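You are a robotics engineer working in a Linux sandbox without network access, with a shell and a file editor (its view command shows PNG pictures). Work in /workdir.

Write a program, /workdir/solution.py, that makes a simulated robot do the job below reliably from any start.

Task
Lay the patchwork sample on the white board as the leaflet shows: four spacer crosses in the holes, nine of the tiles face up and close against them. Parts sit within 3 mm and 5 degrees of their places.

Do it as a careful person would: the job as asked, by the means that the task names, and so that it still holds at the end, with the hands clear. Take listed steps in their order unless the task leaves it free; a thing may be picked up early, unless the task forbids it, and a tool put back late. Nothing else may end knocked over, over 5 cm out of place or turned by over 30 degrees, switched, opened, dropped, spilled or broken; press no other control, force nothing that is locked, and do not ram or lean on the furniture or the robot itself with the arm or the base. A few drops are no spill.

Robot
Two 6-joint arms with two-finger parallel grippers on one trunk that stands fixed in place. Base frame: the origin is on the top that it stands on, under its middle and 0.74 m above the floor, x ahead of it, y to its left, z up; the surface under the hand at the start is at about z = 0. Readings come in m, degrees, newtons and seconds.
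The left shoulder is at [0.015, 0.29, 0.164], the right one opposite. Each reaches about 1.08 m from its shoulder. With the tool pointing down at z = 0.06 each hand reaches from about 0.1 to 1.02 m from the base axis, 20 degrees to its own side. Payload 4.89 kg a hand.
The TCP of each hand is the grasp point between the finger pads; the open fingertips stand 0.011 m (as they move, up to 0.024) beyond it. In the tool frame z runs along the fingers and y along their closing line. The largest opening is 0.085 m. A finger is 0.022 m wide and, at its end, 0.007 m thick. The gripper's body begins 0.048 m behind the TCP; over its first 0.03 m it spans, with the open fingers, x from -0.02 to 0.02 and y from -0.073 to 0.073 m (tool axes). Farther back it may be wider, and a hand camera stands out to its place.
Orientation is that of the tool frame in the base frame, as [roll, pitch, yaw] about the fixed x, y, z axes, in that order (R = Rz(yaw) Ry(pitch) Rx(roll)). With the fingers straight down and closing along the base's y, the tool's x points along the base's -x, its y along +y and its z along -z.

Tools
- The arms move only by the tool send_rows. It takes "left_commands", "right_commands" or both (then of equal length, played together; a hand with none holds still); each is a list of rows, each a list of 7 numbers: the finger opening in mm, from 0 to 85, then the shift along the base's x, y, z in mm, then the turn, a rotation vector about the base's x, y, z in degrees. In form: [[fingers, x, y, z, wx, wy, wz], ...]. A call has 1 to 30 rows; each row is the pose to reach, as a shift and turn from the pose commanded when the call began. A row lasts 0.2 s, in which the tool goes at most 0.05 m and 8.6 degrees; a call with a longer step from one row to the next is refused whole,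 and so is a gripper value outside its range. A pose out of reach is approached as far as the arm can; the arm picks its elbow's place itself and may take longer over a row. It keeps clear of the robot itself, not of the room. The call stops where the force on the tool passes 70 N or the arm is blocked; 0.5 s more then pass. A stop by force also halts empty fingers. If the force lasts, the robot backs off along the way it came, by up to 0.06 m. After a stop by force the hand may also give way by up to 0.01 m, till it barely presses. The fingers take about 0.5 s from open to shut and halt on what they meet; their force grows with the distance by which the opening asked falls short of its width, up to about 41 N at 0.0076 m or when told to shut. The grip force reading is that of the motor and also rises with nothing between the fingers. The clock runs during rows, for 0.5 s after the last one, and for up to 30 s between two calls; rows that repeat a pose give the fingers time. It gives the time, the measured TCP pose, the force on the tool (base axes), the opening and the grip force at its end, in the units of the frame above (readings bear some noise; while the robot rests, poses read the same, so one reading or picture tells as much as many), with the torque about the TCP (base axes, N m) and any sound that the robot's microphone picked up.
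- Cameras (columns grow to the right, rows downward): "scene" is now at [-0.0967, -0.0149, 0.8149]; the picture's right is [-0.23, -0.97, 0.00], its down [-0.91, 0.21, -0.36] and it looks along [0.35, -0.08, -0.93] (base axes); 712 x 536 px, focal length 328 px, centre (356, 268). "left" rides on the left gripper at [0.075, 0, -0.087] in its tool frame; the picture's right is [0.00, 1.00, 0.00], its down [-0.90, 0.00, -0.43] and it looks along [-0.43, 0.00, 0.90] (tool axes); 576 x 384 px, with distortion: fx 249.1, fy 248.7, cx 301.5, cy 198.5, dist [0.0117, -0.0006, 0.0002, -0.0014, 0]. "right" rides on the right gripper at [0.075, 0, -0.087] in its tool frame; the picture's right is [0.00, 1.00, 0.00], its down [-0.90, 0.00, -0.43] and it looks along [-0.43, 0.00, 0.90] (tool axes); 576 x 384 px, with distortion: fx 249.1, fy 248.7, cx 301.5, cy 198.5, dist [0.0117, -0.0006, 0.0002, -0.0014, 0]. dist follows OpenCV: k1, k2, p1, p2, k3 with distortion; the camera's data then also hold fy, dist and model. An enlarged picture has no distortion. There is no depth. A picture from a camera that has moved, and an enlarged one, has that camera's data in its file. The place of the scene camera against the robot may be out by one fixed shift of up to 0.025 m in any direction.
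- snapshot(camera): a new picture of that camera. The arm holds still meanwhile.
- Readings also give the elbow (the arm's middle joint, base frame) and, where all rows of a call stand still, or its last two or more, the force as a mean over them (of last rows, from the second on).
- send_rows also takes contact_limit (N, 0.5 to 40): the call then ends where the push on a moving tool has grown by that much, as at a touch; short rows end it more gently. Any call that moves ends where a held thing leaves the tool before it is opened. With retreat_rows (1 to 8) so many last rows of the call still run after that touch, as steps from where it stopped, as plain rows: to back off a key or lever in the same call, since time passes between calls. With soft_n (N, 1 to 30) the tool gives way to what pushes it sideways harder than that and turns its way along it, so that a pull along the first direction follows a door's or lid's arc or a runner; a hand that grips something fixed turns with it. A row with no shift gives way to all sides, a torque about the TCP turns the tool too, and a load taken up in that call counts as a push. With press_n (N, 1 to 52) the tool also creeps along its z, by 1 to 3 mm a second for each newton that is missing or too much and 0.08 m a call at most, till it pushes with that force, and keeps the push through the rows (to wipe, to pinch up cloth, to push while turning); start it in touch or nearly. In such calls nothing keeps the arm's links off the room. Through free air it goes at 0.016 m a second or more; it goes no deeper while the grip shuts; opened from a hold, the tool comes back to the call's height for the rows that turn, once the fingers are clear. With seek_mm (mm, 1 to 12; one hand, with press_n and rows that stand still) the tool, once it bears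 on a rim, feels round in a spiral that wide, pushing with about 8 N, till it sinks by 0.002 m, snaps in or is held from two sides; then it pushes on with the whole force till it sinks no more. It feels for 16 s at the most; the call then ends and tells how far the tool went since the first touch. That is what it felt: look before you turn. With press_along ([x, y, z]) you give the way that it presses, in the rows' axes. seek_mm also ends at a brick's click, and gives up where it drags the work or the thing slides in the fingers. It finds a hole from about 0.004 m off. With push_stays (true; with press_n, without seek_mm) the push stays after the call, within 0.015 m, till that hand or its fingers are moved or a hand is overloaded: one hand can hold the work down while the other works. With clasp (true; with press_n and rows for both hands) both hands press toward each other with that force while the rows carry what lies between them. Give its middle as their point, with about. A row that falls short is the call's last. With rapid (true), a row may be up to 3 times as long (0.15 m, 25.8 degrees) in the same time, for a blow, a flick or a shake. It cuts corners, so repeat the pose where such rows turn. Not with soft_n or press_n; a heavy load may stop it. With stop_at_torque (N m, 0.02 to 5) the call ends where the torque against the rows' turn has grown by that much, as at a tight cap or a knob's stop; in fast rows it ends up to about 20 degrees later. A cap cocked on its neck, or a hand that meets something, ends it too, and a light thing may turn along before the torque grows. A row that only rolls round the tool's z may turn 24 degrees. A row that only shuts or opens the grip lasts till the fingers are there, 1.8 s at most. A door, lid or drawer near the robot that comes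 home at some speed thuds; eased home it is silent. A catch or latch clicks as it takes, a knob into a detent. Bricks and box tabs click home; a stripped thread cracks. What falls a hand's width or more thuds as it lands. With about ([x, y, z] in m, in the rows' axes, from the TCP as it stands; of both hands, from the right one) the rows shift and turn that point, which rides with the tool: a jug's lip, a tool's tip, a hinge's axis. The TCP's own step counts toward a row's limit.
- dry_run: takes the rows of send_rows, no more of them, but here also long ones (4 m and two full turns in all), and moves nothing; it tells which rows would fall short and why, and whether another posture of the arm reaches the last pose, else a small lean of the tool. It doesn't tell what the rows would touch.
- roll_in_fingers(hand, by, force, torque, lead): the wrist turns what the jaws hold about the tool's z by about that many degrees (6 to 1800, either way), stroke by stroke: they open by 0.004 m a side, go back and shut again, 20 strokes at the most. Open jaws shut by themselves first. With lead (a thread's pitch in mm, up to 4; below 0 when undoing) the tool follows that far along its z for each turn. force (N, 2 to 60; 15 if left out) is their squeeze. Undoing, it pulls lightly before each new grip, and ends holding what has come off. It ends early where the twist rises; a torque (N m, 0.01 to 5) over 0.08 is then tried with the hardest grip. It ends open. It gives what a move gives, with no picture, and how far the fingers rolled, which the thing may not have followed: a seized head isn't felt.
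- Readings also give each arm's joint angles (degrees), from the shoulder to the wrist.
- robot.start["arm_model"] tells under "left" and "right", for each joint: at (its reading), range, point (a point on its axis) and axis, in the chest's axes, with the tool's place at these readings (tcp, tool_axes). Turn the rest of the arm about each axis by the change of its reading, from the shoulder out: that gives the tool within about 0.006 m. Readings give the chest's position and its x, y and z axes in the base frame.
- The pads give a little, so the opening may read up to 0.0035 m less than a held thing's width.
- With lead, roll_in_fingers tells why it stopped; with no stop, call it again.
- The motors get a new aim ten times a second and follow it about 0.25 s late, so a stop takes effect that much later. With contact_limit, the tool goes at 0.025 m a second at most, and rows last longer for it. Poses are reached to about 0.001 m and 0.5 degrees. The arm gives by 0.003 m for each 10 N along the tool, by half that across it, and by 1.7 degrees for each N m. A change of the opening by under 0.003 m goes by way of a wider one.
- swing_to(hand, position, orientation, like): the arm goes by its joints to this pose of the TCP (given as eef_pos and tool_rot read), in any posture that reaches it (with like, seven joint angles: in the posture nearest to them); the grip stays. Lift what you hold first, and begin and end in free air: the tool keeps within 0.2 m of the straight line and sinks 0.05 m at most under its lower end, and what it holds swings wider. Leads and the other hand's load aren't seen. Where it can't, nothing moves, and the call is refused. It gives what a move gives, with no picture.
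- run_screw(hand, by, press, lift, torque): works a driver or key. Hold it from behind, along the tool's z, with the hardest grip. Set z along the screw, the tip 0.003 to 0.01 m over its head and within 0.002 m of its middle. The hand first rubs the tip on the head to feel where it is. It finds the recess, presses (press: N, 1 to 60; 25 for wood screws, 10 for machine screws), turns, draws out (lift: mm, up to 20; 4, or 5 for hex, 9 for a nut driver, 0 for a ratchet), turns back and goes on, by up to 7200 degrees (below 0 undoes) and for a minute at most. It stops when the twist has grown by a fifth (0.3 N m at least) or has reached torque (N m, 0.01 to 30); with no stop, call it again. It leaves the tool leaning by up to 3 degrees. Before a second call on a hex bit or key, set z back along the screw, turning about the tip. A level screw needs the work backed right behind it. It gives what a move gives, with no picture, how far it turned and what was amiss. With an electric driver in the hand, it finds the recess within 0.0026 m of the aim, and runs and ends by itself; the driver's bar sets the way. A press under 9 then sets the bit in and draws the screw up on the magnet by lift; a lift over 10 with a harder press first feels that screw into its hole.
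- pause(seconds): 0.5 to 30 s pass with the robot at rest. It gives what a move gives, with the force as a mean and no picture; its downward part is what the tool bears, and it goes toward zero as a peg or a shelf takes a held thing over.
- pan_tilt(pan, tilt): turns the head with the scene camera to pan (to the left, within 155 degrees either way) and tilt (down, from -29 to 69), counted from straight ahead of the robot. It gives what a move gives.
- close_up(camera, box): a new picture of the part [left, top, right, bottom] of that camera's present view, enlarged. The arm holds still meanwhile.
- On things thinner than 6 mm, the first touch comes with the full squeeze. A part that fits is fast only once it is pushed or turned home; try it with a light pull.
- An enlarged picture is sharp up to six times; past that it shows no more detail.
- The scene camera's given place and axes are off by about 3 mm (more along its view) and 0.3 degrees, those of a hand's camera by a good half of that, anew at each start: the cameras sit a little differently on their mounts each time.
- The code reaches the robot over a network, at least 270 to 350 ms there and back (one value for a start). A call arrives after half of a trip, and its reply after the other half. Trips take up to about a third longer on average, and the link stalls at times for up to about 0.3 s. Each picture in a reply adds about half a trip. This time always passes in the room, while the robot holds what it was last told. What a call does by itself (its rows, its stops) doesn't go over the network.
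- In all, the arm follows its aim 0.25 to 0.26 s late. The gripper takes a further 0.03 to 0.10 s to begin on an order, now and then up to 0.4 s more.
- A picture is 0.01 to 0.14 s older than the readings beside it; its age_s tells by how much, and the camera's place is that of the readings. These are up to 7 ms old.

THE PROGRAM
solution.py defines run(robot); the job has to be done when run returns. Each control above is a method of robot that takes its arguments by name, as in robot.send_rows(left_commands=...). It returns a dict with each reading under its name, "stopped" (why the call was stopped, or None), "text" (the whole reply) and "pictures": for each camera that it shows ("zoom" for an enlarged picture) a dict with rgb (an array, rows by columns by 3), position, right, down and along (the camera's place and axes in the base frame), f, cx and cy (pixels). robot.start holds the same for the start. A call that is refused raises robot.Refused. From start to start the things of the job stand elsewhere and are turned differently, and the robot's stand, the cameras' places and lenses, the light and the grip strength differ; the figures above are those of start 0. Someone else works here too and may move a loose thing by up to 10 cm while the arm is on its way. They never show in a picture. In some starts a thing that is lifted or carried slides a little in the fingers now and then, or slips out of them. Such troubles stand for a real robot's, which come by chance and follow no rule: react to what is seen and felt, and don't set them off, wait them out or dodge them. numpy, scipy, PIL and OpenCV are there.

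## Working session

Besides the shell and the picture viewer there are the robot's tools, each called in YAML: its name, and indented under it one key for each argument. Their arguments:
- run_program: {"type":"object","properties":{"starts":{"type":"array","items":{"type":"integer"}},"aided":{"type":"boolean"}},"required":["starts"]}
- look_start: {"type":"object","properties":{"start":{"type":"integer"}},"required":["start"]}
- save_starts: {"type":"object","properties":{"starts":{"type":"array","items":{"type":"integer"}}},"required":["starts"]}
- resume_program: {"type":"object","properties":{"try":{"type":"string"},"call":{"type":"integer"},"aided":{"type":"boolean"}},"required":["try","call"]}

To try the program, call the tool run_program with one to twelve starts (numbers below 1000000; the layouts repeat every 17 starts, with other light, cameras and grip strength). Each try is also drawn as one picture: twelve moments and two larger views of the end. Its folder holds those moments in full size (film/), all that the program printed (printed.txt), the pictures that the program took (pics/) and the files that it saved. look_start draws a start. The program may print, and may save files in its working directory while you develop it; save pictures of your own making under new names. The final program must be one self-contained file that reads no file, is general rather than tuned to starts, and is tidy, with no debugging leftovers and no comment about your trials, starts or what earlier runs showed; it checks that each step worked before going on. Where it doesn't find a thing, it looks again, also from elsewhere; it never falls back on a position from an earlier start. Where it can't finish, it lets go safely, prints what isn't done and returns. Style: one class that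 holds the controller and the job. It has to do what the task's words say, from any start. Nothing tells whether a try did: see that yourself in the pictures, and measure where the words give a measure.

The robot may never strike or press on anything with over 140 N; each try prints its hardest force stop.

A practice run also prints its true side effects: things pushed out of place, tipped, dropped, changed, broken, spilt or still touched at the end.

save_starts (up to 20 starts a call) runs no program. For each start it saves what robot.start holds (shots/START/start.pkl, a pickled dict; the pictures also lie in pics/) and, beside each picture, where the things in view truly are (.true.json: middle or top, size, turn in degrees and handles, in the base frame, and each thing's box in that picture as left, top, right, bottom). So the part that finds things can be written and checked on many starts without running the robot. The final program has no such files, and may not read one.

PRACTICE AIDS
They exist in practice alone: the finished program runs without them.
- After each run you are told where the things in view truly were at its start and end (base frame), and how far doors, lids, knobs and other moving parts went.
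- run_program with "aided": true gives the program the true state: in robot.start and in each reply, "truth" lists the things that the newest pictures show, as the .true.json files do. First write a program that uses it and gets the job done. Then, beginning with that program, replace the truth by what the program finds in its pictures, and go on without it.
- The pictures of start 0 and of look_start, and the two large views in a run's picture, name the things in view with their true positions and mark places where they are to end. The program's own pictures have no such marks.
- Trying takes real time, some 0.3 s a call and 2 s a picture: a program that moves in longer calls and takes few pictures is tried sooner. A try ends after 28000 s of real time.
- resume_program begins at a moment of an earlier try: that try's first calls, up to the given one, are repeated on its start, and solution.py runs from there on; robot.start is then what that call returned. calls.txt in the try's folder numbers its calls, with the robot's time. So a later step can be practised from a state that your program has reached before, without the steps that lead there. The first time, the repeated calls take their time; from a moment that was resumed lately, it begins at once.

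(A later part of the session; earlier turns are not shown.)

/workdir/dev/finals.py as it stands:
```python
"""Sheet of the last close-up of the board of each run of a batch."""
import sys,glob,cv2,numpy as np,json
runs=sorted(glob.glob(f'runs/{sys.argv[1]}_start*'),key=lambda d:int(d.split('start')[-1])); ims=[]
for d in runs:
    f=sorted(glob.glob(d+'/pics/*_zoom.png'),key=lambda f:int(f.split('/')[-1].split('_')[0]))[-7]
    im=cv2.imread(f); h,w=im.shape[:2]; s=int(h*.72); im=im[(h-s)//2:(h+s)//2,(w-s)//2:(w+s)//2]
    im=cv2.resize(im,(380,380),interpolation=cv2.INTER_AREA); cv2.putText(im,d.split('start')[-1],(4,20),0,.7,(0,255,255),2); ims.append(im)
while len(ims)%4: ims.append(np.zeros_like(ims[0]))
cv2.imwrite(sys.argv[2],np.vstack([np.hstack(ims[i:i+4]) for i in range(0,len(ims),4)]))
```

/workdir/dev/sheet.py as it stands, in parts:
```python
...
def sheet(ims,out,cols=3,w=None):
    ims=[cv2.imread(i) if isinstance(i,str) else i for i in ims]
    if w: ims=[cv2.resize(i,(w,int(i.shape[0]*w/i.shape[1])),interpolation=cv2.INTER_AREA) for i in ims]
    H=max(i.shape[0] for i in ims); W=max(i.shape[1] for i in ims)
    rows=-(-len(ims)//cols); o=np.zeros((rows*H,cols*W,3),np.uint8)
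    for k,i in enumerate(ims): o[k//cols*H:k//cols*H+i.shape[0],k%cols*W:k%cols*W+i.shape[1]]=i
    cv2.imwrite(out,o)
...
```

run_program:
  starts: [228,229,230,231,232,240,1033,1051,1053,1054,1056,1058]

```text
start 228: the program ran to its end; ended at 1322 s after 629 calls; force stops 0; side effects: none; picture: runs/022_start228/film.png
truly, at the start (base frame, m): spacer cross middle [0.434, -0.145, 0.018], turned 29.0 degrees; spacer cross middle [0.426, -0.261, 0.027], turned -74.0 degrees; spacer cross middle [0.438, -0.304, 0.027], turned -74.0 degrees; spacer cross middle [0.294, -0.423, 0.018], turned 81.0 degrees; daisy tile middle [0.348, 0.368, 0.005], turned 89.0 degrees; trellis tile middle [0.322, -0.176, 0.005], turned -97.0 degrees; star tile middle [0.25, 0.412, 0.005], turned 98.0 degrees; wheel tile middle [0.127, -0.264, 0.005], turned -37.0 degrees; diamond tile middle [0.47, 0.161, 0.005], turned 5.0 degrees; chequered tile middle [0.12, 0.143, 0.005], turned -63.0 degrees; petal tile middle [0.225, -0.183, 0.005], turned 93.0 degrees; square pattern tile middle [0.24, -0.281, 0.005], turned 44.0 degrees; lattice tile middle [0.419, 0.25, 0.005], turned -23.0 degrees; pattern card middle [0.623, -0.262, 0.111], turned -107.0 degrees; leaflet middle [0.629, 0.189, 0.133], turned -90.0 degrees; spacer stand middle [0.432, -0.282, 0.009], turned -74.0 degrees
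truly, at the end (base frame, m): spacer cross middle [0.292, 0.028, 0.027], turned 90.0 degrees; spacer cross middle [0.348, -0.028, 0.027], turned 1.0 degrees; spacer cross middle [0.292, -0.028, 0.027], turned 0.0 degrees; spacer cross middle [0.348, 0.028, 0.027], turned 179.0 degrees; daisy tile middle [0.32, 0.0, 0.023], turned 90.0 degrees; trellis tile middle [0.377, 0.0, 0.023], turned -90.0 degrees; star tile middle [0.263, 0.0, 0.023], turned 90.0 degrees; wheel tile middle [0.32, 0.056, 0.023], turned -180.0 degrees; diamond tile middle [0.32, -0.057, 0.023], turned 89.0 degrees; chequered tile middle [0.376, 0.055, 0.023], turned -90.0 degrees; petal tile middle [0.376, -0.056, 0.023], turned 90.0 degrees; square pattern tile middle [0.265, 0.056, 0.023], turned 0.0 degrees; lattice tile middle [0.265, -0.056, 0.023], turned -90.0 degrees
Trouble with the left tile: the fingers are 42 mm apart and do not hold the left tile.
Trouble with the right tile: the fingers are 40 mm apart and do not hold the right tile.
Trouble with the near tile: the right hand was stopped on its way up: stopped in row 5 (right hand): the held thing left the tool; the commanded pose is now the measured one.

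start 229: the program ran to its end; ended at 1311 s after 614 calls; force stops 0; side effects: none; picture: runs/022_start229/film.png
truly, at the start (base frame, m): spacer cross middle [0.369, -0.249, 0.018], turned 82.0 degrees; spacer cross middle [0.342, -0.346, 0.018], turned 7.0 degrees; spacer cross middle [0.481, -0.403, 0.009], turned 80.0 degrees; spacer cross middle [0.453, -0.467, 0.018], turned -176.0 degrees; daisy tile middle [0.369, 0.248, 0.005], turned -165.0 degrees; trellis tile middle [0.319, -0.289, 0.005], turned -93.0 degrees; star tile middle [0.254, 0.363, 0.005], turned -72.0 degrees; diamond tile middle [0.484, 0.005, 0.005], turned -75.0 degrees; chequered tile middle [0.222, 0.076, 0.005], turned -44.0 degrees; petal tile middle [0.127, -0.204, 0.005], turned 109.0 degrees; square pattern tile middle [0.337, -0.476, 0.005], turned -73.0 degrees; lattice tile middle [0.485, 0.155, 0.005], turned -35.0 degrees; pattern card middle [0.582, -0.368, 0.111], turned -89.0 degrees; leaflet middle [0.646, 0.055, 0.133], turned -88.0 degrees; spacer stand middle [0.438, -0.342, 0.009], turned -100.0 degrees
truly, at the end (base frame, m): spacer cross middle [0.348, -0.128, 0.027], turned 90.0 degrees; spacer cross middle [0.292, -0.128, 0.027], turned 90.0 degrees; spacer cross middle [0.348, -0.072, 0.027], turned 90.0 degrees; spacer cross middle [0.292, -0.072, 0.027], turned -90.0 degrees; daisy tile middle [0.32, -0.1, 0.023], turned 90.0 degrees; trellis tile middle [0.376, -0.1, 0.023], turned 0.0 degrees; star tile middle [0.263, -0.101, 0.023], turned -180.0 degrees; wheel tile middle [0.32, -0.044, 0.023], turned 180.0 degrees; diamond tile middle [0.32, -0.156, 0.023], turned 180.0 degrees; chequered tile middle [0.376, -0.045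, 0.023], turned -90.0 degrees; petal tile middle [0.375, -0.155, 0.023], turned 180.0 degrees; square pattern tile middle [0.265, -0.045, 0.023], turned 0.0 degrees; lattice tile middle [0.264, -0.156, 0.023], turned 0.0 degrees
Trouble with the far tile: the right arm did not get through: stopped in row 9 (right hand): the held thing left the tool; the commanded pose is now the measured one.

start 230: the program ran to its end; ended at 1140 s after 548 calls; force stops 0; side effects: none; picture: runs/022_start230/film.png
truly, at the start (base frame, m): spacer cross middle [0.399, -0.118, 0.011], turned -89.0 degrees; spacer cross middle [0.422, -0.185, 0.018], turned -171.0 degrees; spacer cross middle [0.359, -0.251, 0.018], turned 172.0 degrees; spacer cross middle [0.481, -0.191, 0.027], turned -90.0 degrees; daisy tile middle [0.428, 0.299, 0.005], turned -94.0 degrees; trellis tile middle [0.309, -0.127, 0.005], turned 58.0 degrees; star tile middle [0.201, 0.4, 0.005], turned -108.0 degrees; wheel tile middle [0.2, -0.251, 0.005], turned 169.0 degrees; diamond tile middle [0.422, 0.215, 0.005], turned -77.0 degrees; chequered tile middle [0.229, 0.241, 0.005], turned 55.0 degrees; petal tile middle [0.157, -0.037, 0.005], turned 143.0 degrees; square pattern tile middle [0.279, -0.255, 0.005], turned -99.0 degrees; lattice tile middle [0.349, 0.416, 0.005], turned 93.0 degrees; spacer stand middle [0.481, -0.123, 0.009], turned -90.0 degrees; leaflet middle [0.644, 0.166, 0.133], turned -94.0 degrees; striped tile middle [0.34, 0.23, 0.005], turned -90.0 degrees
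truly, at the end (base frame, m): spacer cross middle [0.292, 0.022, 0.027], turned -90.0 degrees; spacer cross middle [0.292, 0.078, 0.027], turned -180.0 degrees; spacer cross middle [0.348, 0.022, 0.027], turned -90.0 degrees; spacer cross middle [0.348, 0.078, 0.027], turned -90.0 degrees; daisy tile middle [0.32, 0.05, 0.023], turned -90.0 degrees; trellis tile middle [0.376, 0.05, 0.023], turned 90.0 degrees; star tile middle [0.264, 0.05, 0.023], turned 90.0 degrees; wheel tile middle [0.32, 0.106, 0.023], turned -90.0 degrees; diamond tile middle [0.319, -0.007, 0.023], turned -90.0 degrees; chequered tile middle [0.375, 0.106, 0.023], turned 90.0 degrees; petal tile middle [0.377, -0.005, 0.023], turned 0.0 degrees; square pattern tile middle [0.264, 0.107, 0.023], turned 0.0 degrees; lattice tile middle [0.264, -0.007, 0.023], turned 0.0 degrees

start 231: the program ran to its end; ended at 1143 s after 530 calls; force stops 0; side effects: none; picture: runs/022_start231/film.png
truly, at the start (base frame, m): spacer cross middle [0.467, 0.009, 0.018], turned -155.0 degrees; spacer cross middle [0.446, -0.112, 0.018], turned -177.0 degrees; spacer cross middle [0.483, -0.259, 0.018], turned -118.0 degrees; spacer cross middle [0.3, -0.344, 0.018], turned 106.0 degrees; daisy tile middle [0.362, 0.304, 0.005], turned 75.0 degrees; trellis tile middle [0.284, -0.167, 0.005], turned -62.0 degrees; star tile middle [0.089, 0.221, 0.005], turned -121.0 degrees; wheel tile middle [0.187, -0.263, 0.005], turned -37.0 degrees; diamond tile middle [0.427, 0.185, 0.005], turned 36.0 degrees; chequered tile middle [0.114, 0.052, 0.005], turned -68.0 degrees; petal tile middle [0.139, -0.073, 0.005], turned -27.0 degrees; square pattern tile middle [0.325, -0.258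, 0.005], turned 14.0 degrees; lattice tile middle [0.445, 0.275, 0.005], turned -169.0 degrees; leaflet middle [0.608, 0.188, 0.133], turned -90.0 degrees; pattern card middle [0.629, -0.209, 0.111], turned -101.0 degrees; striped tile middle [0.34, 0.18, 0.005], turned -90.0 degrees
truly, at the end (base frame, m): spacer cross middle [0.348, 0.028, 0.027], turned -90.0 degrees; spacer cross middle [0.292, 0.028, 0.027], turned -180.0 degrees; spacer cross middle [0.348, -0.028, 0.027], turned -90.0 degrees; spacer cross middle [0.292, -0.028, 0.027], turned -180.0 degrees; daisy tile middle [0.32, 0.0, 0.023], turned 90.0 degrees; trellis tile middle [0.376, 0.0, 0.023], turned -90.0 degrees; star tile middle [0.263, 0.0, 0.023], turned 180.0 degrees; wheel tile middle [0.32, 0.056, 0.023], turned -90.0 degrees; diamond tile middle [0.32, -0.056, 0.023], turned 0.0 degrees; chequered tile middle [0.376, 0.056, 0.023], turned 90.0 degrees; petal tile middle [0.375, -0.057, 0.023], turned 90.0 degrees; square pattern tile middle [0.263, 0.056, 0.023], turned 0.0 degrees; lattice tile middle [0.265, -0.055, 0.023], turned 90.0 degrees
Trouble with the far tile: the far tile is not where it was.

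start 232: the program ran to its end; ended at 1288 s after 604 calls; force stops 0; side effects: none; picture: runs/022_start232/film.png
truly, at the start (base frame, m): spacer cross middle [0.422, -0.108, 0.018], turned 139.0 degrees; spacer cross middle [0.428, -0.191, 0.018], turned -96.0 degrees; spacer cross middle [0.444, -0.337, 0.018], turned 97.0 degrees; spacer cross middle [0.453, -0.388, 0.018], turned -83.0 degrees; daisy tile middle [0.299, 0.271, 0.005], turned 141.0 degrees; trellis tile middle [0.284, -0.217, 0.005], turned 80.0 degrees; star tile middle [0.071, 0.259, 0.005], turned 145.0 degrees; diamond tile middle [0.395, 0.119, 0.005], turned -97.0 degrees; chequered tile middle [0.105, 0.07, 0.005], turned 21.0 degrees; petal tile middle [0.102, -0.182, 0.005], turned 22.0 degrees; square pattern tile middle [0.176, -0.264, 0.005], turned 170.0 degrees; lattice tile middle [0.389, 0.244, 0.005], turned 161.0 degrees; pattern card middle [0.592, -0.292, 0.111], turned -94.0 degrees; leaflet middle [0.58, 0.075, 0.133], turned -94.0 degrees; spacer stand middle [0.37, -0.31, 0.009], turned -90.0 degrees; striped tile middle [0.29, 0.13, 0.005], turned -90.0 degrees
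truly, at the end (base frame, m): spacer cross middle [0.242, -0.078, 0.027], turned 178.0 degrees; spacer cross middle [0.242, -0.022, 0.027], turned -89.0 degrees; spacer cross middle [0.298, -0.022, 0.027], turned 2.0 degrees; spacer cross middle [0.298, -0.078, 0.027], turned 0.0 degrees; daisy tile middle [0.27, -0.05, 0.023], turned 90.0 degrees; trellis tile middle [0.327, -0.05, 0.023], turned 90.0 degrees; star tile middle [0.214, -0.05, 0.023], turned 91.0 degrees; wheel tile middle [0.269, 0.006, 0.023], turned 90.0 degrees; diamond tile middle [0.27, -0.107, 0.023], turned -90.0 degrees; chequered tile middle [0.325, 0.007, 0.023], turned 90.0 degrees; petal tile middle [0.327, -0.107, 0.023], turned 0.0 degrees; square pattern tile middle [0.214, 0.007, 0.023], turned -180.0 degrees; lattice tile middle [0.214, -0.105, 0.023], turned 90.0 degrees
Trouble with the far left cross: the fingers are 0 mm apart and do not hold the cross.
Trouble with the near right cross: the right arm did not get through: stopped in row 7 (right hand): the held thing left the tool; the commanded pose is now the measured one.

start 240: the program ran to its end; ended at 1267 s after 596 calls; force stops 0; side effects: none; picture: runs/022_start240/film.png
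truly, at the start (base frame, m): spacer cross middle [0.429, -0.045, 0.018], turned 2.0 degrees; spacer cross middle [0.207, -0.127, 0.018], turned -81.0 degrees; spacer cross middle [0.297, -0.23, 0.018], turned -43.0 degrees; spacer cross middle [0.419, -0.304, 0.027], turned -81.0 degrees; daisy tile middle [0.318, 0.327, 0.005], turned -90.0 degrees; trellis tile middle [0.275, -0.154, 0.005], turned -84.0 degrees; star tile middle [0.355, 0.435, 0.005], turned 154.0 degrees; wheel tile middle [0.136, -0.197, 0.005], turned 82.0 degrees; diamond tile middle [0.372, 0.209, 0.005], turned -110.0 degrees; chequered tile middle [0.018, 0.118, 0.005], turned 113.0 degrees; petal tile middle [0.1, 0.017, 0.005], turned -22.0 degrees; square pattern tile middle [0.227, -0.236, 0.005], turned -134.0 degrees; lattice tile middle [0.396, 0.308, 0.005], turned 140.0 degrees; pattern card middle [0.572, -0.225, 0.111], turned -103.0 degrees; leaflet middle [0.586, 0.233, 0.133], turned -97.0 degrees; spacer stand middle [0.408, -0.237, 0.009], turned -81.0 degrees
truly, at the end (base frame, m): spacer cross middle [0.298, 0.078, 0.027], turned 0.0 degrees; spacer cross middle [0.298, 0.022, 0.027], turned -90.0 degrees; spacer cross middle [0.242, 0.022, 0.027], turned 0.0 degrees; spacer cross middle [0.242, 0.078, 0.027], turned 0.0 degrees; daisy tile middle [0.27, 0.05, 0.023], turned -90.0 degrees; trellis tile middle [0.327, 0.05, 0.023], turned -90.0 degrees; star tile middle [0.214, 0.05, 0.023], turned 0.0 degrees; wheel tile middle [0.27, 0.106, 0.023], turned 0.0 degrees; diamond tile middle [0.27, -0.006, 0.023], turned -90.0 degrees; chequered tile middle [0.326, 0.105, 0.023], turned 90.0 degrees; petal tile middle [0.326, -0.007, 0.023], turned -180.0 degrees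; square pattern tile middle [0.213, 0.106, 0.023], turned -90.0 degrees; lattice tile middle [0.214, -0.005, 0.023], turned 90.0 degrees
Trouble with the left tile: the left arm did not get through: stopped in row 13 (left hand): the held thing left the tool; the commanded pose is now the measured one.

start 1033: the program ran to its end; ended at 1315 s after 614 calls; force stops 0; side effects: none; picture: runs/022_start1033/film.png
truly, at the start (base frame, m): spacer cross middle [0.479, -0.105, 0.018], turned 41.0 degrees; spacer cross middle [0.462, -0.223, 0.027], turned -93.0 degrees; spacer cross middle [0.384, -0.263, 0.018], turned 167.0 degrees; spacer cross middle [0.306, -0.325, 0.018], turned -166.0 degrees; daisy tile middle [0.33, 0.271, 0.005], turned -70.0 degrees; trellis tile middle [0.316, -0.187, 0.005], turned 114.0 degrees; star tile middle [0.237, 0.367, 0.005], turned -91.0 degrees; wheel tile middle [0.178, -0.309, 0.005], turned -39.0 degrees; diamond tile middle [0.483, 0.148, 0.005], turned -92.0 degrees; chequered tile middle [0.172, 0.099, 0.005], turned -21.0 degrees; petal tile middle [0.194, -0.153, 0.005], turned -55.0 degrees; square pattern tile middle [0.297, -0.417, 0.005], turned 161.0 degrees; lattice tile middle [0.47, 0.27, 0.005], turned 92.0 degrees; pattern card middle [0.598, -0.262, 0.111], turned -96.0 degrees; leaflet middle [0.63, 0.143, 0.133], turned -92.0 degrees; spacer stand middle [0.461, -0.246, 0.009], turned -93.0 degrees
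truly, at the end (base frame, m): spacer cross middle [0.348, 0.028, 0.027], turned 90.0 degrees; spacer cross middle [0.292, 0.028, 0.027], turned -90.0 degrees; spacer cross middle [0.348, -0.028, 0.027], turned 180.0 degrees; spacer cross middle [0.292, -0.028, 0.027], turned -90.0 degrees; daisy tile middle [0.32, 0.0, 0.023], turned -90.0 degrees; trellis tile middle [0.377, 0.0, 0.023], turned 90.0 degrees; star tile middle [0.264, 0.0, 0.023], turned 180.0 degrees; wheel tile middle [0.32, 0.056, 0.023], turned -1.0 degrees; diamond tile middle [0.32, -0.056, 0.023], turned 180.0 degrees; chequered tile middle [0.375, 0.055, 0.023], turned -90.0 degrees; petal tile middle [0.376, -0.057, 0.023], turned -90.0 degrees; square pattern tile middle [0.263, 0.056, 0.023], turned -180.0 degrees; lattice tile middle [0.263, -0.056, 0.023], turned 0.0 degrees
Trouble with the near right tile: the left arm did not get through: stopped in row 15 (left hand): the held thing left the tool; the commanded pose is now the measured one.

start 1051: the program ran to its end; ended at 1189 s after 550 calls; force stops 0; side effects: none; picture: runs/022_start1051/film.png
truly, at the start (base frame, m): spacer cross middle [0.464, -0.057, 0.027], turned -110.0 degrees; spacer cross middle [0.259, -0.15, 0.018], turned -155.0 degrees; spacer cross middle [0.321, -0.118, 0.018], turned -107.0 degrees; spacer cross middle [0.3, -0.216, 0.018], turned -140.0 degrees; daisy tile middle [0.201, 0.344, 0.005], turned -99.0 degrees; trellis tile middle [0.274, -0.026, 0.005], turned -44.0 degrees; star tile middle [0.329, 0.422, 0.005], turned -3.0 degrees; wheel tile middle [0.108, -0.167, 0.005], turned 82.0 degrees; diamond tile middle [0.433, 0.24, 0.005], turned 89.0 degrees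; chequered tile middle [0.016, 0.251, 0.005], turned 32.0 degrees; petal tile middle [0.025, 0.106, 0.005], turned -105.0 degrees; square pattern tile middle [0.16, -0.035, 0.005], turned -46.0 degrees; lattice tile middle [0.441, 0.453, 0.005], turned 66.0 degrees; cube pattern tile middle [0.2, 0.42, 0.005], turned -90.0 degrees; striped tile middle [0.29, 0.33, 0.005], turned -90.0 degrees; pattern card middle [0.612, -0.047, 0.111], turned -88.0 degrees
truly, at the end (base frame, m): spacer cross middle [0.242, 0.178, 0.027], turned -90.0 degrees; daisy tile middle [0.27, 0.15, 0.023], turned 180.0 degrees; trellis tile middle [0.326, 0.15, 0.023], turned -90.0 degrees; star tile middle [0.213, 0.149, 0.023], turned 0.0 degrees; wheel tile middle [0.27, 0.206, 0.023], turned 180.0 degrees; diamond tile middle [0.27, 0.094, 0.023], turned 90.0 degrees; chequered tile middle [0.326, 0.206, 0.023], turned -90.0 degrees; petal tile middle [0.326, 0.094, 0.023], turned 90.0 degrees; square pattern tile middle [0.215, 0.205, 0.023], turned 0.0 degrees; lattice tile middle [0.214, 0.094, 0.023], turned -90.0 degrees

start 1053: the program ran to its end; ended at 1154 s after 550 calls; force stops 0; side effects: none; picture: runs/022_start1053/film.png
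truly, at the start (base frame, m): spacer cross middle [0.469, -0.089, 0.018], turned -87.0 degrees; spacer cross middle [0.41, -0.247, 0.027], turned -92.0 degrees; spacer cross middle [0.408, -0.292, 0.027], turned -92.0 degrees; spacer cross middle [0.444, -0.409, 0.011], turned 15.0 degrees; daisy tile middle [0.324, 0.26, 0.005], turned -91.0 degrees; trellis tile middle [0.392, -0.136, 0.005], turned -90.0 degrees; star tile middle [0.136, 0.271, 0.005], turned -54.0 degrees; wheel tile middle [0.231, -0.304, 0.005], turned 62.0 degrees; diamond tile middle [0.465, 0.193, 0.005], turned -45.0 degrees; chequered tile middle [0.11, 0.094, 0.005], turned -164.0 degrees; petal tile middle [0.21, -0.196, 0.005], turned 9.0 degrees; square pattern tile middle [0.321, -0.241, 0.005], turned -72.0 degrees; lattice tile middle [0.407, 0.29, 0.005], turned -55.0 degrees; pattern card middle [0.626, -0.201, 0.111], turned -76.0 degrees; leaflet middle [0.659, 0.16, 0.133], turned -88.0 degrees; spacer stand middle [0.409, -0.269, 0.009], turned -92.0 degrees
truly, at the end (base frame, m): spacer cross middle [0.292, 0.028, 0.027], turned -90.0 degrees; spacer cross middle [0.348, -0.028, 0.027], turned -90.0 degrees; spacer cross middle [0.292, -0.028, 0.027], turned 89.0 degrees; daisy tile middle [0.32, 0.0, 0.023], turned -90.0 degrees; trellis tile middle [0.377, 0.0, 0.023], turned 0.0 degrees; star tile middle [0.263, 0.0, 0.023], turned -180.0 degrees; wheel tile middle [0.32, 0.057, 0.023], turned -180.0 degrees; diamond tile middle [0.32, -0.056, 0.023], turned -90.0 degrees; chequered tile middle [0.377, 0.055, 0.023], turned -90.0 degrees; petal tile middle [0.377, -0.055, 0.023], turned 0.0 degrees; square pattern tile middle [0.265, 0.056, 0.023], turned -90.0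 degrees; lattice tile middle [0.264, -0.055, 0.023], turned 179.0 degrees

start 1054: the program ran to its end; ended at 1244 s after 577 calls; force stops 0; side effects: none; picture: runs/022_start1054/film.png
truly, at the start (base frame, m): spacer cross middle [0.417, -0.238, 0.018], turned -27.0 degrees; spacer cross middle [0.45, -0.353, 0.027], turned -86.0 degrees; spacer cross middle [0.453, -0.398, 0.027], turned -86.0 degrees; spacer cross middle [0.35, -0.385, 0.018], turned 10.0 degrees; daisy tile middle [0.306, 0.268, 0.005], turned -77.0 degrees; trellis tile middle [0.281, -0.304, 0.005], turned 172.0 degrees; star tile middle [0.129, 0.28, 0.005], turned 76.0 degrees; diamond tile middle [0.42, 0.073, 0.005], turned -85.0 degrees; chequered tile middle [0.115, -0.076, 0.005], turned -140.0 degrees; petal tile middle [0.192, -0.268, 0.005], turned 136.0 degrees; square pattern tile middle [0.272, -0.417, 0.005], turned -18.0 degrees; lattice tile middle [0.429, 0.202, 0.005], turned 65.0 degrees; leaflet middle [0.6, 0.088, 0.133], turned -94.0 degrees; pattern card middle [0.621, -0.3, 0.111], turned -69.0 degrees; spacer stand middle [0.451, -0.376, 0.009], turned -86.0 degrees; striped tile middle [0.34, 0.08, 0.005], turned -90.0 degrees
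truly, at the end (base frame, m): spacer cross middle [0.348, -0.128, 0.027], turned 0.0 degrees; spacer cross middle [0.292, -0.072, 0.027], turned -90.0 degrees; spacer cross middle [0.348, -0.072, 0.027], turned 0.0 degrees; spacer cross middle [0.292, -0.128, 0.027], turned 90.0 degrees; daisy tile middle [0.32, -0.1, 0.023], turned -180.0 degrees; trellis tile middle [0.376, -0.101, 0.023], turned -90.0 degrees; star tile middle [0.264, -0.1, 0.023], turned 180.0 degrees; wheel tile middle [0.32, -0.043, 0.023], turned -90.0 degrees; diamond tile middle [0.32, -0.156, 0.023], turned -90.0 degrees; chequered tile middle [0.376, -0.044, 0.023], turned 90.0 degrees; petal tile middle [0.375, -0.157, 0.023], turned -90.0 degrees; square pattern tile middle [0.263, -0.044, 0.023], turned 0.0 degrees; lattice tile middle [0.263, -0.156, 0.023], turned 0.0 degrees
Trouble with the far left tile: the fingers are 40 mm apart and do not hold the far left tile.

start 1056: the program ran to its end; ended at 1137 s after 545 calls; force stops 0; side effects: none; picture: runs/022_start1056/film.png
truly, at the start (base frame, m): spacer cross middle [0.429, -0.045, 0.018], turned 2.0 degrees; spacer cross middle [0.207, -0.127, 0.018], turned -81.0 degrees; spacer cross middle [0.297, -0.23, 0.018], turned -43.0 degrees; spacer cross middle [0.419, -0.304, 0.027], turned -81.0 degrees; daisy tile middle [0.318, 0.327, 0.005], turned -90.0 degrees; trellis tile middle [0.275, -0.154, 0.005], turned -84.0 degrees; star tile middle [0.355, 0.435, 0.005], turned 154.0 degrees; wheel tile middle [0.136, -0.197, 0.005], turned 82.0 degrees; diamond tile middle [0.372, 0.209, 0.005], turned -110.0 degrees; chequered tile middle [0.018, 0.118, 0.005], turned 113.0 degrees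; petal tile middle [0.1, 0.017, 0.005], turned -22.0 degrees; square pattern tile middle [0.227, -0.236, 0.005], turned -134.0 degrees; lattice tile middle [0.396, 0.308, 0.005], turned 140.0 degrees; pattern card middle [0.572, -0.225, 0.111], turned -103.0 degrees; leaflet middle [0.586, 0.233, 0.133], turned -97.0 degrees; spacer stand middle [0.408, -0.237, 0.009], turned -81.0 degrees
truly, at the end (base frame, m): spacer cross middle [0.298, 0.078, 0.027], turned 1.0 degrees; spacer cross middle [0.298, 0.022, 0.027], turned -90.0 degrees; spacer cross middle [0.242, 0.022, 0.027], turned 1.0 degrees; spacer cross middle [0.242, 0.078, 0.027], turned 0.0 degrees; daisy tile middle [0.27, 0.05, 0.023], turned -90.0 degrees; trellis tile middle [0.326, 0.05, 0.023], turned -90.0 degrees; star tile middle [0.213, 0.05, 0.023], turned 0.0 degrees; wheel tile middle [0.27, 0.106, 0.023], turned -180.0 degrees; diamond tile middle [0.27, -0.006, 0.023], turned -91.0 degrees; chequered tile middle [0.325, 0.107, 0.023], turned -90.0 degrees; petal tile middle [0.326, -0.006, 0.023], turned 180.0 degrees; square pattern tile middle [0.214, 0.107, 0.023], turned -90.0 degrees; lattice tile middle [0.215, -0.006, 0.023], turned 90.0 degrees
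Trouble with the near left tile: the left arm did not get through: stopped in row 7 (left hand): the held thing left the tool; the commanded pose is now the measured one.

start 1058: the program ran to its end; ended at 1307 s after 598 calls; force stops 0; side effects: none; picture: runs/022_start1058/film.png
truly, at the start (base frame, m): spacer cross middle [0.482, -0.139, 0.027], turned -96.0 degrees; spacer cross middle [0.477, -0.183, 0.027], turned -96.0 degrees; spacer cross middle [0.404, -0.257, 0.018], turned -98.0 degrees; spacer cross middle [0.254, -0.398, 0.018], turned 1.0 degrees; daisy tile middle [0.357, 0.257, 0.005], turned -85.0 degrees; trellis tile middle [0.362, -0.178, 0.005], turned 141.0 degrees; star tile middle [0.395, 0.381, 0.005], turned -90.0 degrees; wheel tile middle [0.193, -0.28, 0.005], turned -73.0 degrees; diamond tile middle [0.468, 0.149, 0.005], turned -72.0 degrees; chequered tile middle [0.163, 0.131, 0.005], turned 136.0 degrees; petal tile middle [0.08, -0.074, 0.005], turned 74.0 degrees; square pattern tile middle [0.284, -0.287, 0.005], turned 139.0 degrees; lattice tile middle [0.469, 0.246, 0.005], turned -69.0 degrees; pattern card middle [0.626, -0.245, 0.111], turned -91.0 degrees; spacer stand middle [0.475, -0.206, 0.009], turned -96.0 degrees; leaflet middle [0.629, 0.179, 0.133], turned -86.0 degrees
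truly, at the end (base frame, m): spacer cross middle [0.292, 0.028, 0.027], turned -90.0 degrees; spacer cross middle [0.348, -0.028, 0.027], turned -90.0 degrees; spacer cross middle [0.292, -0.028, 0.027], turned -90.0 degrees; spacer cross middle [0.348, 0.028, 0.027], turned 0.0 degrees; daisy tile middle [0.32, 0.0, 0.023], turned -90.0 degrees; trellis tile middle [0.377, 0.0, 0.023], turned 90.0 degrees; star tile middle [0.264, 0.0, 0.023], turned 90.0 degrees; wheel tile middle [0.32, 0.057, 0.023], turned -90.0 degrees; diamond tile middle [0.32, -0.057, 0.023], turned 179.0 degrees; chequered tile middle [0.375, 0.056, 0.023], turned 90.0 degrees; petal tile middle [0.377, -0.056, 0.023], turned 90.0 degrees; square pattern tile middle [0.263, 0.056, 0.023], turned -180.0 degrees; lattice tile middle [0.265, -0.056, 0.023], turned 0.0 degrees
Trouble with the far tile: the left hand was stopped on its way up: stopped in row 7 (left hand): the held thing left the tool; the commanded pose is now the measured one.
Trouble with the near left tile: the left hand was stopped on its way up: stopped in row 7 (left hand): the held thing left the tool; the commanded pose is now the measured one.
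```

```bash
cd /workdir; python3 dev/finals.py 022 view/fin022.png
cat runs/02[12]_*/printed.txt | sed 's/.*: the fingers are \([0-9]*\).*/fingers \1/; s/.*held thing left.*/left tool/' | sort | uniq -c
```

```text
      1 Trouble with the far tile: the far tile is not where it was.
      2 fingers 0
      4 fingers 40
      1 fingers 42
     17 left tool
```

View /workdir/view/fin022.png

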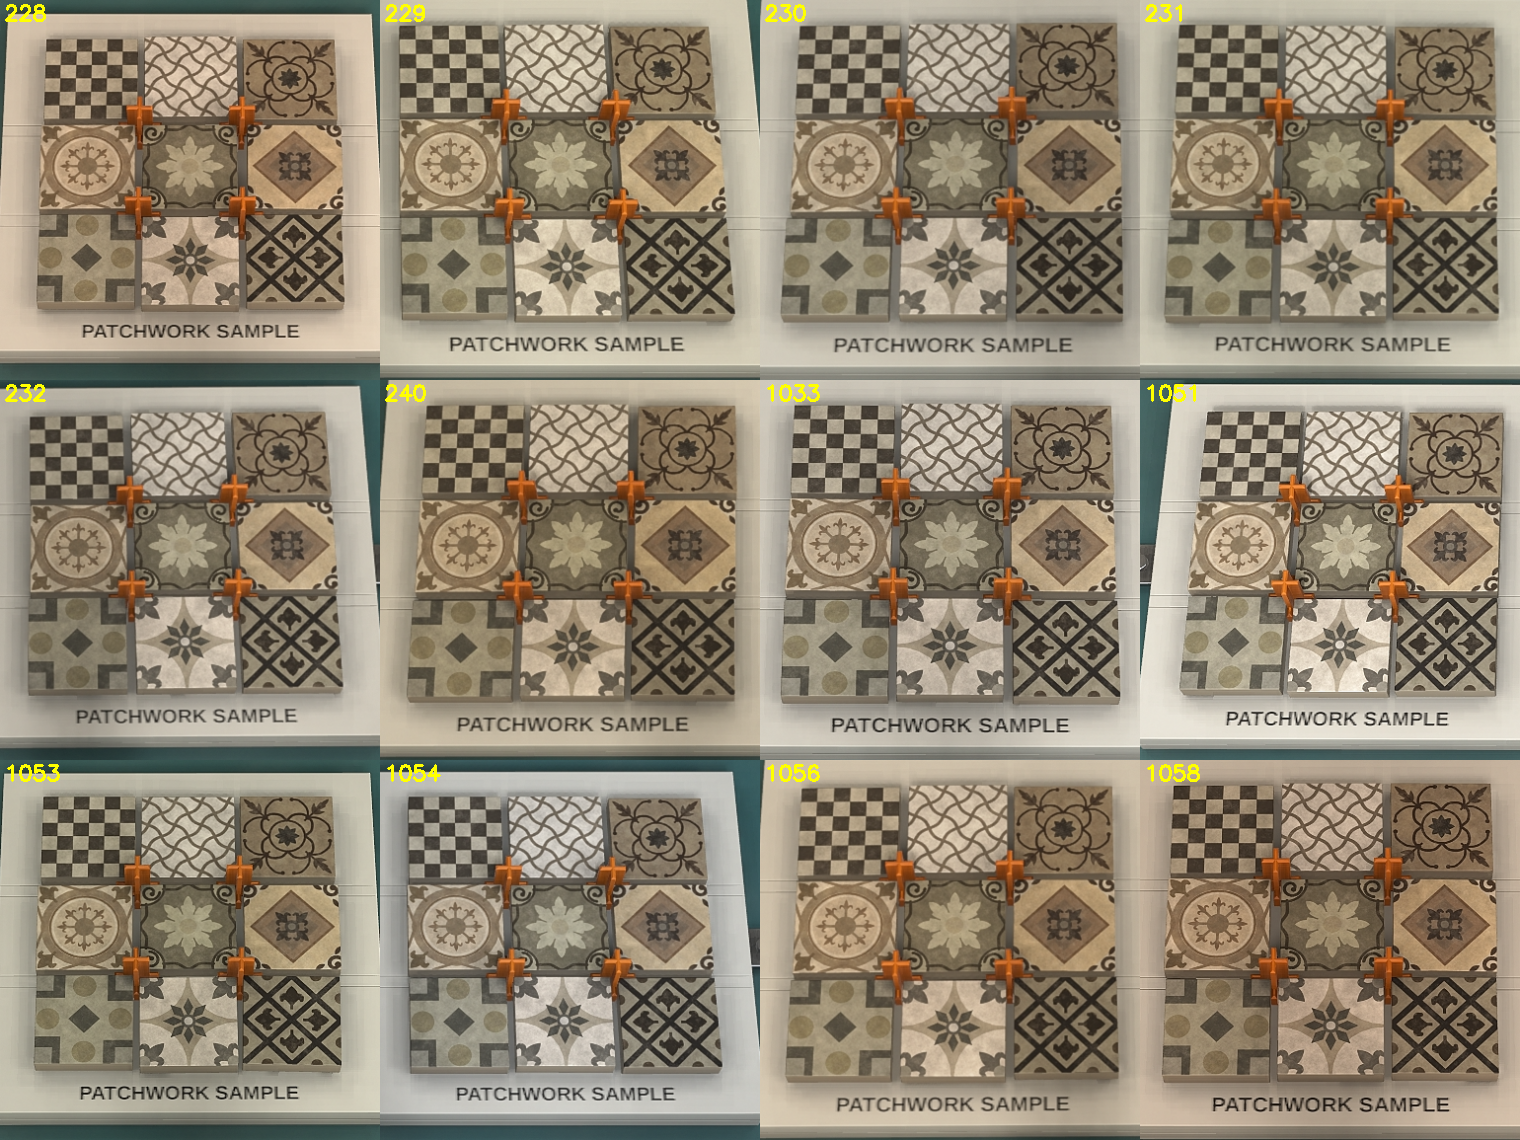

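```bash
cd /workdir; md5sum solution.py runs/021_start216/solution.py runs/022_start1058/solution.py; grep -l Trouble runs/02[12]_*/printed.txt | wc -l; grep -L "Not done" runs/02[12]_*/printed.txt | wc -l; head -5 runs/022_start231/calls.txt | cut -c1-200; cat dev/pv.py; grep -n "close_up" runs/022_start231/calls.txt | cut -c1-110 | sed -n 36,75p
```

```text
7a336ce07089e63222362b0ecedf6642  solution.py
7a336ce07089e63222362b0ecedf6642  runs/021_start216/solution.py
7a336ce07089e63222362b0ecedf6642  runs/022_start1058/solution.py
14
24
1 1.5 s send_rows
2 3.0 s send_rows
3 7.8 s send_rows
4 12.1 s send_rows
5 13.5 s pan_tilt
"""pv.py OUT run:call ... : the zoom pictures taken last before that call (final-build runs)."""
import sys,glob,cv2,json
sys.path.insert(0,'/workdir/dev'); from sheet import sheet
ims=[]
for a in sys.argv[2:]:
    r,n,k=a.split(':'); d=glob.glob(f'/workdir/runs/*_start{r}')[-1]
    calls=[int(l.split()[0]) for l in open(d+'/calls.txt') if 'close_up' in l]
    files=sorted(glob.glob(d+'/pics/*_zoom.png'),key=lambda f:int(f.split('/')[-1].split('_')[0]))
    i=max(j for j,c in enumerate(calls) if c<=int(n))
    for q in k.split(','):
        im=cv2.imread(files[i+int(q)]); cv2.putText(im,f'{r} #{calls[i+int(q)]}',(10,30),0,1,(255,0,0),2); ims.append(im)
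sheet(ims,sys.argv[1],min(4,len(ims)),400)
178:178 410.4 s close_up
183:183 426.9 s close_up
190:190 443.1 s close_up
204:204 467.1 s close_up
208:208 476.6 s close_up
211:211 484.2 s close_up
212:212 484.7 s close_up
213:213 485.2 s close_up
214:214 485.7 s close_up
215:215 486.3 s close_up
216:216 486.8 s close_up
217:217 487.2 s close_up
221:221 515.4 s close_up
229:229 532.8 s close_up
243:243 556.7 s close_up
247:247 570.6 s close_up
256:256 591.2 s close_up
271:271 617.2 s close_up
275:275 627.0 s close_up
283:283 644.3 s close_up
298:298 670.0 s close_up
303:303 685.5 s close_up
313:313 707.1 s close_up
328:328 733.1 s close_up
333:333 746.9 s close_up
347:347 779.6 s close_up
361:361 804.4 s close_up
377:377 835.8 s close_up
381:381 849.8 s close_up
391:391 875.9 s close_up
406:406 901.3 s close_up
422:422 932.8 s close_up
425:425 939.3 s close_up
432:432 955.8 s close_up
447:447 981.5 s close_up
462:462 1011.9 s close_up
467:467 1028.0 s close_up
475:475 1046.4 s close_up
488:488 1069.7 s close_up
506:506 1104.8 s close_up
```

```bash
cd /workdir; cat dev/p3_motion.py | sed -n 1,200p; grep -n "open(\|pickle\|truth\|import " solution.py
```

```text
# ---------------------------------------------------------------- the job

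class Trouble(Exception):
    """A step did not work; the message tells what was seen or felt."""


class Patchwork:
    """The controller and the job."""

    def __init__(self, robot):
        self.robot = robot
        self.state = dict(robot.start)
        chest = np.array(self.state["chest position"])
        self.shoulder = {hand: chest + robot.start["arm_model"][hand]["point"][0] for hand in HANDS}
        self.aim = {hand: self.tool(hand) for hand in HANDS}
        self.opening = {hand: WIDE for hand in HANDS}
        self.mount = {hand: np.linalg.inv(self.tool(hand)) @ camera_pose(robot.start["pictures"][hand])
                      for hand in HANDS}
        self.gains = {camera: np.ones(3) for camera in (*HANDS, "scene")}
        self.head_pans = itertools.cycle((0, 12, -12))  # each new look for the board and the card takes the next
        self.scene_camera = None
        self.board = None
        self.signs = []  # the leaflet and the card: pose and size
        self.faces = {}  # the pattern that belongs in each slot
        self.tiles = {}  # where the tile for each slot was last seen
        self.crosses = []
        self.bare = None  # where on TABLE nothing stands but known parts
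        self.touched = False  # whether a hand has come down to the parts since the last survey
        self.held = None  # the hand that holds a part, the part, the grasp, and the tool's pose in the part's frame
        self.trying, self.tried = [], []  # hand and tool pose, of the present move and of those that led to trouble

    # ------------------------------------------------------------ moving

    def tool(self, hand):
        turn = Rotation.from_euler("xyz", self.state[hand + "_tool_rot"], degrees=True)
        return frame(self.state[hand + "_eef_pos"], turn.as_rotvec())

    def joints(self, hand):
        return np.delete(self.state[hand + "_joint angles"], 2) * DEG

    def gap(self, hand):
        return self.state[hand + "_finger_gap"]

    def rows(self, hand, poses):
        """The poses as commands: shifts and turns from the present aim, at the present opening."""
        aim = self.aim[hand]
        rows = [np.r_[self.opening[hand] * 1000, (pose - aim)[:3, 3] * 1000, turn_between(aim, pose) / DEG]
                for pose in poses]
        return {hand + "_commands": np.round(rows, 3).tolist()}

    def send(self, hand, poses, **options):
        """Plays the poses as rows; tells whether the last one was reached."""
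        reply = self.robot.send_rows(**self.rows(hand, poses), **options)
        self.state.update(reply)
        tool = self.tool(hand)
        reached = (not reply["stopped"] and "press_n" not in options
                   and distance(tool, poses[-1]) < 0.005 and angle(tool, poses[-1]) < 2 * DEG)
        self.aim[hand] = poses[-1] if reached else tool
        return reached

    def follow(self, hand, poses, step, **options):
        """Follows a dense path that begins at the present aim."""
        poses = spaced(np.array(poses), step, 7 * DEG)
        for first in range(0, len(poses), 20):
            part = poses[first:first + 20]
            reached = self.send(hand, part + part[-1:], **options)
            tool, end = self.tool(hand), part[-1]
            if not (reached or self.state["stopped"]) and distance(tool, end) < 0.02 and angle(tool, end) < 15 * DEG:
                reached = self.send(hand, [blend(tool, end, share) for share in (0.5, 1, 1)], **options)
            if not reached:
                return False
        return True

    def line(self, hand, goal, step=0.02, **options):
        """Goes straight to a pose; tells whether it was reached."""
        start = self.aim[hand]
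        count = 2 + int(4 * max(distance(start, goal) / step, angle(start, goal) / (7 * DEG)))
        return self.follow(hand, [blend(start, goal, share) for share in np.linspace(0, 1, count)], step, **options)

    def load(self, hand):
        """Balls in the tool frame that fill the hand and the corners of what it holds."""
        local = hand_balls(self.opening[hand])
        if self.held and self.held.hand == hand:
            corners = carried(np.linalg.inv(self.held.grip), self.held.part.corners)
            local = np.vstack([local, np.insert(corners, 3, 0.002, 1)])
        return local

    def room(self, hand, joints, partner=None):
        """For each joint set, by how much the arm has more room than it needs."""
        other = partner_of(hand)
        partner = self.joints(other) if partner is None else partner
        trunk, forearm, wrist = arm_balls(self.shoulder[hand], joints, self.load(hand))
        moving = np.concatenate([trunk[:, 6:], forearm, wrist], 1)
        standing = np.concatenate(arm_balls(self.shoulder[other], partner[None], hand_balls(WIDE)), 1)
        rooms = [room_between(trunk, wrist) - 0.037,
                 room_between(forearm, wrist[:, 11:]) - 0.020,
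                 room_between(moving, MAST) - 0.010,
                 room_between(moving, standing) - 0.034,
                 0.68 - (np.abs(moving[..., 1]) + moving[..., 3]).max(1),
                 np.minimum(joints - JOINT_LOW, JOINT_HIGH - joints).min(1)]
        rooms += [room_to_sign(moving, pose, size) - 0.012 for pose, size in self.signs]
        return np.nan_to_num(np.min(rooms, 0), nan=-1.0)

    def route(self, hand, goal):
        """A free path of tool poses to a joint set: straight if possible, else by way of one stop."""
        shoulder, start, load = self.shoulder[hand], self.joints(hand), self.load(hand)
        ends = np.array([start, goal])
        tools = tool_poses(shoulder, ends)
        needed = min(0.0, self.room(hand, ends).min()) - 0.003
        floor = min(lowest(tools, load).min(), 0.1)

        def leg(first, last):
            for joints in (straight_joints(shoulder, first, last, 300), np.linspace(first, last, 300)):
                if self.room(hand, joints[::8]).min() > needed and np.abs(np.diff(joints, axis=0)).max() < 2 * DEG:
                    poses = tool_poses(shoulder, joints)
                    sag = np.maximum(floor - lowest(poses, load), 0)
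                    if sag.max() < 0.03:
                        poses[:, 2, 3] += sag
                        return list(poses)
            return []

        path = leg(start, goal)
        if path:
            return path
        places = np.array(list(itertools.product((0.2, 0.28, 0.36), np.arange(-0.42, 0.43, 0.07),
                                                 (0.10, 0.16, 0.25, 0.35, 0.45))))
        places = places[np.argsort(np.linalg.norm(places[:, None] - tools[:, :3, 3], axis=2).sum(1))]
        stops = joints_for(shoulder, np.array([tool_down(place, 0) for place in places]))
        stops = np.array([np.r_[stop[:5], roll] for stop in stops for roll in (ends[:, 5].mean(), *ends[:, 5])])
        for stop in stops[self.room(hand, stops) > 0]:
            there = leg(start, stop)
            onward = there and leg(stop, goal)
            if onward:
                return there + onward
        raise Trouble(f"the {hand} arm finds no free way")

    def travel(self, hand, goal, step=0.04):
        """Goes to a tool pose or a joint set round whatever stands in the way."""
        if goal.ndim == 2:
            path = self.route(hand, joints_for(self.shoulder[hand], goal[None])[0]) + [goal]
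        else:
            path = self.route(hand, goal)
        if not self.follow(hand, path, step):
            raise Trouble(f"the {hand} arm did not get through: {self.state['stopped'] or 'it fell short'}")

    def park(self, hand, posture):
        if np.abs(self.joints(hand) - posture).max() > 3 * DEG:
            self.travel(hand, posture)

    def rest(self):
        for hand in HANDS:
            self.park(hand, REST)

    def make_way(self, hand, posture=REST):
        """Parks the other arm, so that this one can work."""
        other = partner_of(hand)
        if self.tool(other)[2, 3] > 0.45 and np.abs(self.joints(other) - posture).max() > 3 * DEG:
            if self.room(other, np.linspace(self.joints(other), posture, 20)).min() < 0:
                self.park(hand, REST)
        self.park(other, posture)

    def set_opening(self, hand, opening, rows=3):
        if opening != self.opening[hand]:
            steps = np.linspace(self.opening[hand], opening, rows + 1)[1:].tolist() + [opening] * 3
            self.opening[hand] = opening
            commands = [[step * 1000, 0, 0, 0, 0, 0, 0] for step in steps]
            self.state.update(self.robot.send_rows(**{hand + "_commands": commands}))

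    def settle(self, hand, goal, shift=0.0006, turn=0.5 * DEG):
        """Comes to a pose precisely. The arm ignores tiny steps, so each correction begins with a hop."""
        for _ in range(8):
            tool = self.tool(hand)
            if distance(tool, goal) < shift and angle(tool, goal) < turn:
                return
            aim = frame(rotvec=0.8 * turn_between(tool, goal)) @ self.aim[hand]
            aim[:3, 3] = (self.aim[hand] + 0.8 * (goal - tool))[:3, 3]
            hop = moved(aim @ spun(1.5 * DEG * (angle(tool, goal) > turn)), UP * 0.003)
            self.send(hand, [hop, hop, aim, aim, aim])

    def creep(self, hand, direction, force, rows, **options):
        """Creeps on with a limited push; tells how far the tool went."""
        before = self.tool(hand)
        along = np.asarray(direction) / np.linalg.norm(direction)
        self.send(hand, [self.aim[hand]] * rows, press_n=force, press_along=along.tolist(), **options)
        return (self.tool(hand) - before)[:3, 3] @ along
7:import collections
8:import contextlib
9:import functools
10:import itertools
11:from types import SimpleNamespace
13:import cv2
14:import numpy as np
15:from scipy.optimize import least_squares
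16:from scipy.spatial.transform import Rotation
```

```bash
cd /workdir; python3 dev/pv.py view/a.png 231:208:0,2; python3 - <<'EOF'
import glob,cv2,sys
sys.path.insert(0,'/workdir/dev'); from sheet import sheet
d='runs/022_start231'
calls=[int(l.split()[0]) for l in open(d+'/calls.txt') if 'close_up' in l]
files=sorted(glob.glob(d+'/pics/*_zoom.png'),key=lambda f:int(f.split('/')[-1].split('_')[0]))
ims=[]
for i in (19,calls.index(208),calls.index(212)):
    im=cv2.imread(files[i]); cv2.putText(im,f'#{calls[i]}',(10,30),0,1,(255,0,0),2); ims.append(im)
sheet(ims,'view/a.png',3,500)
EOF
```

```text
(no output)
```

View /workdir/view/a.png

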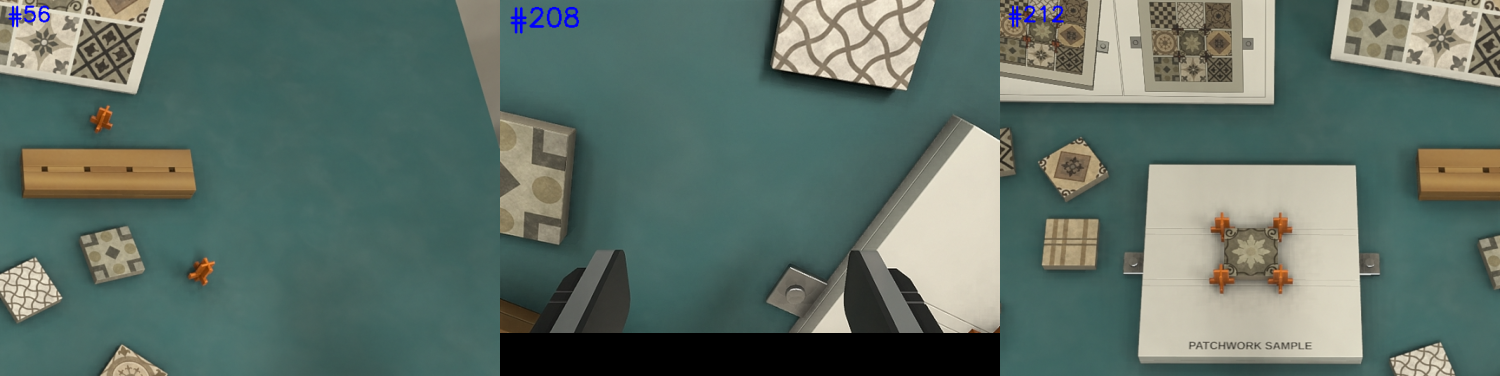

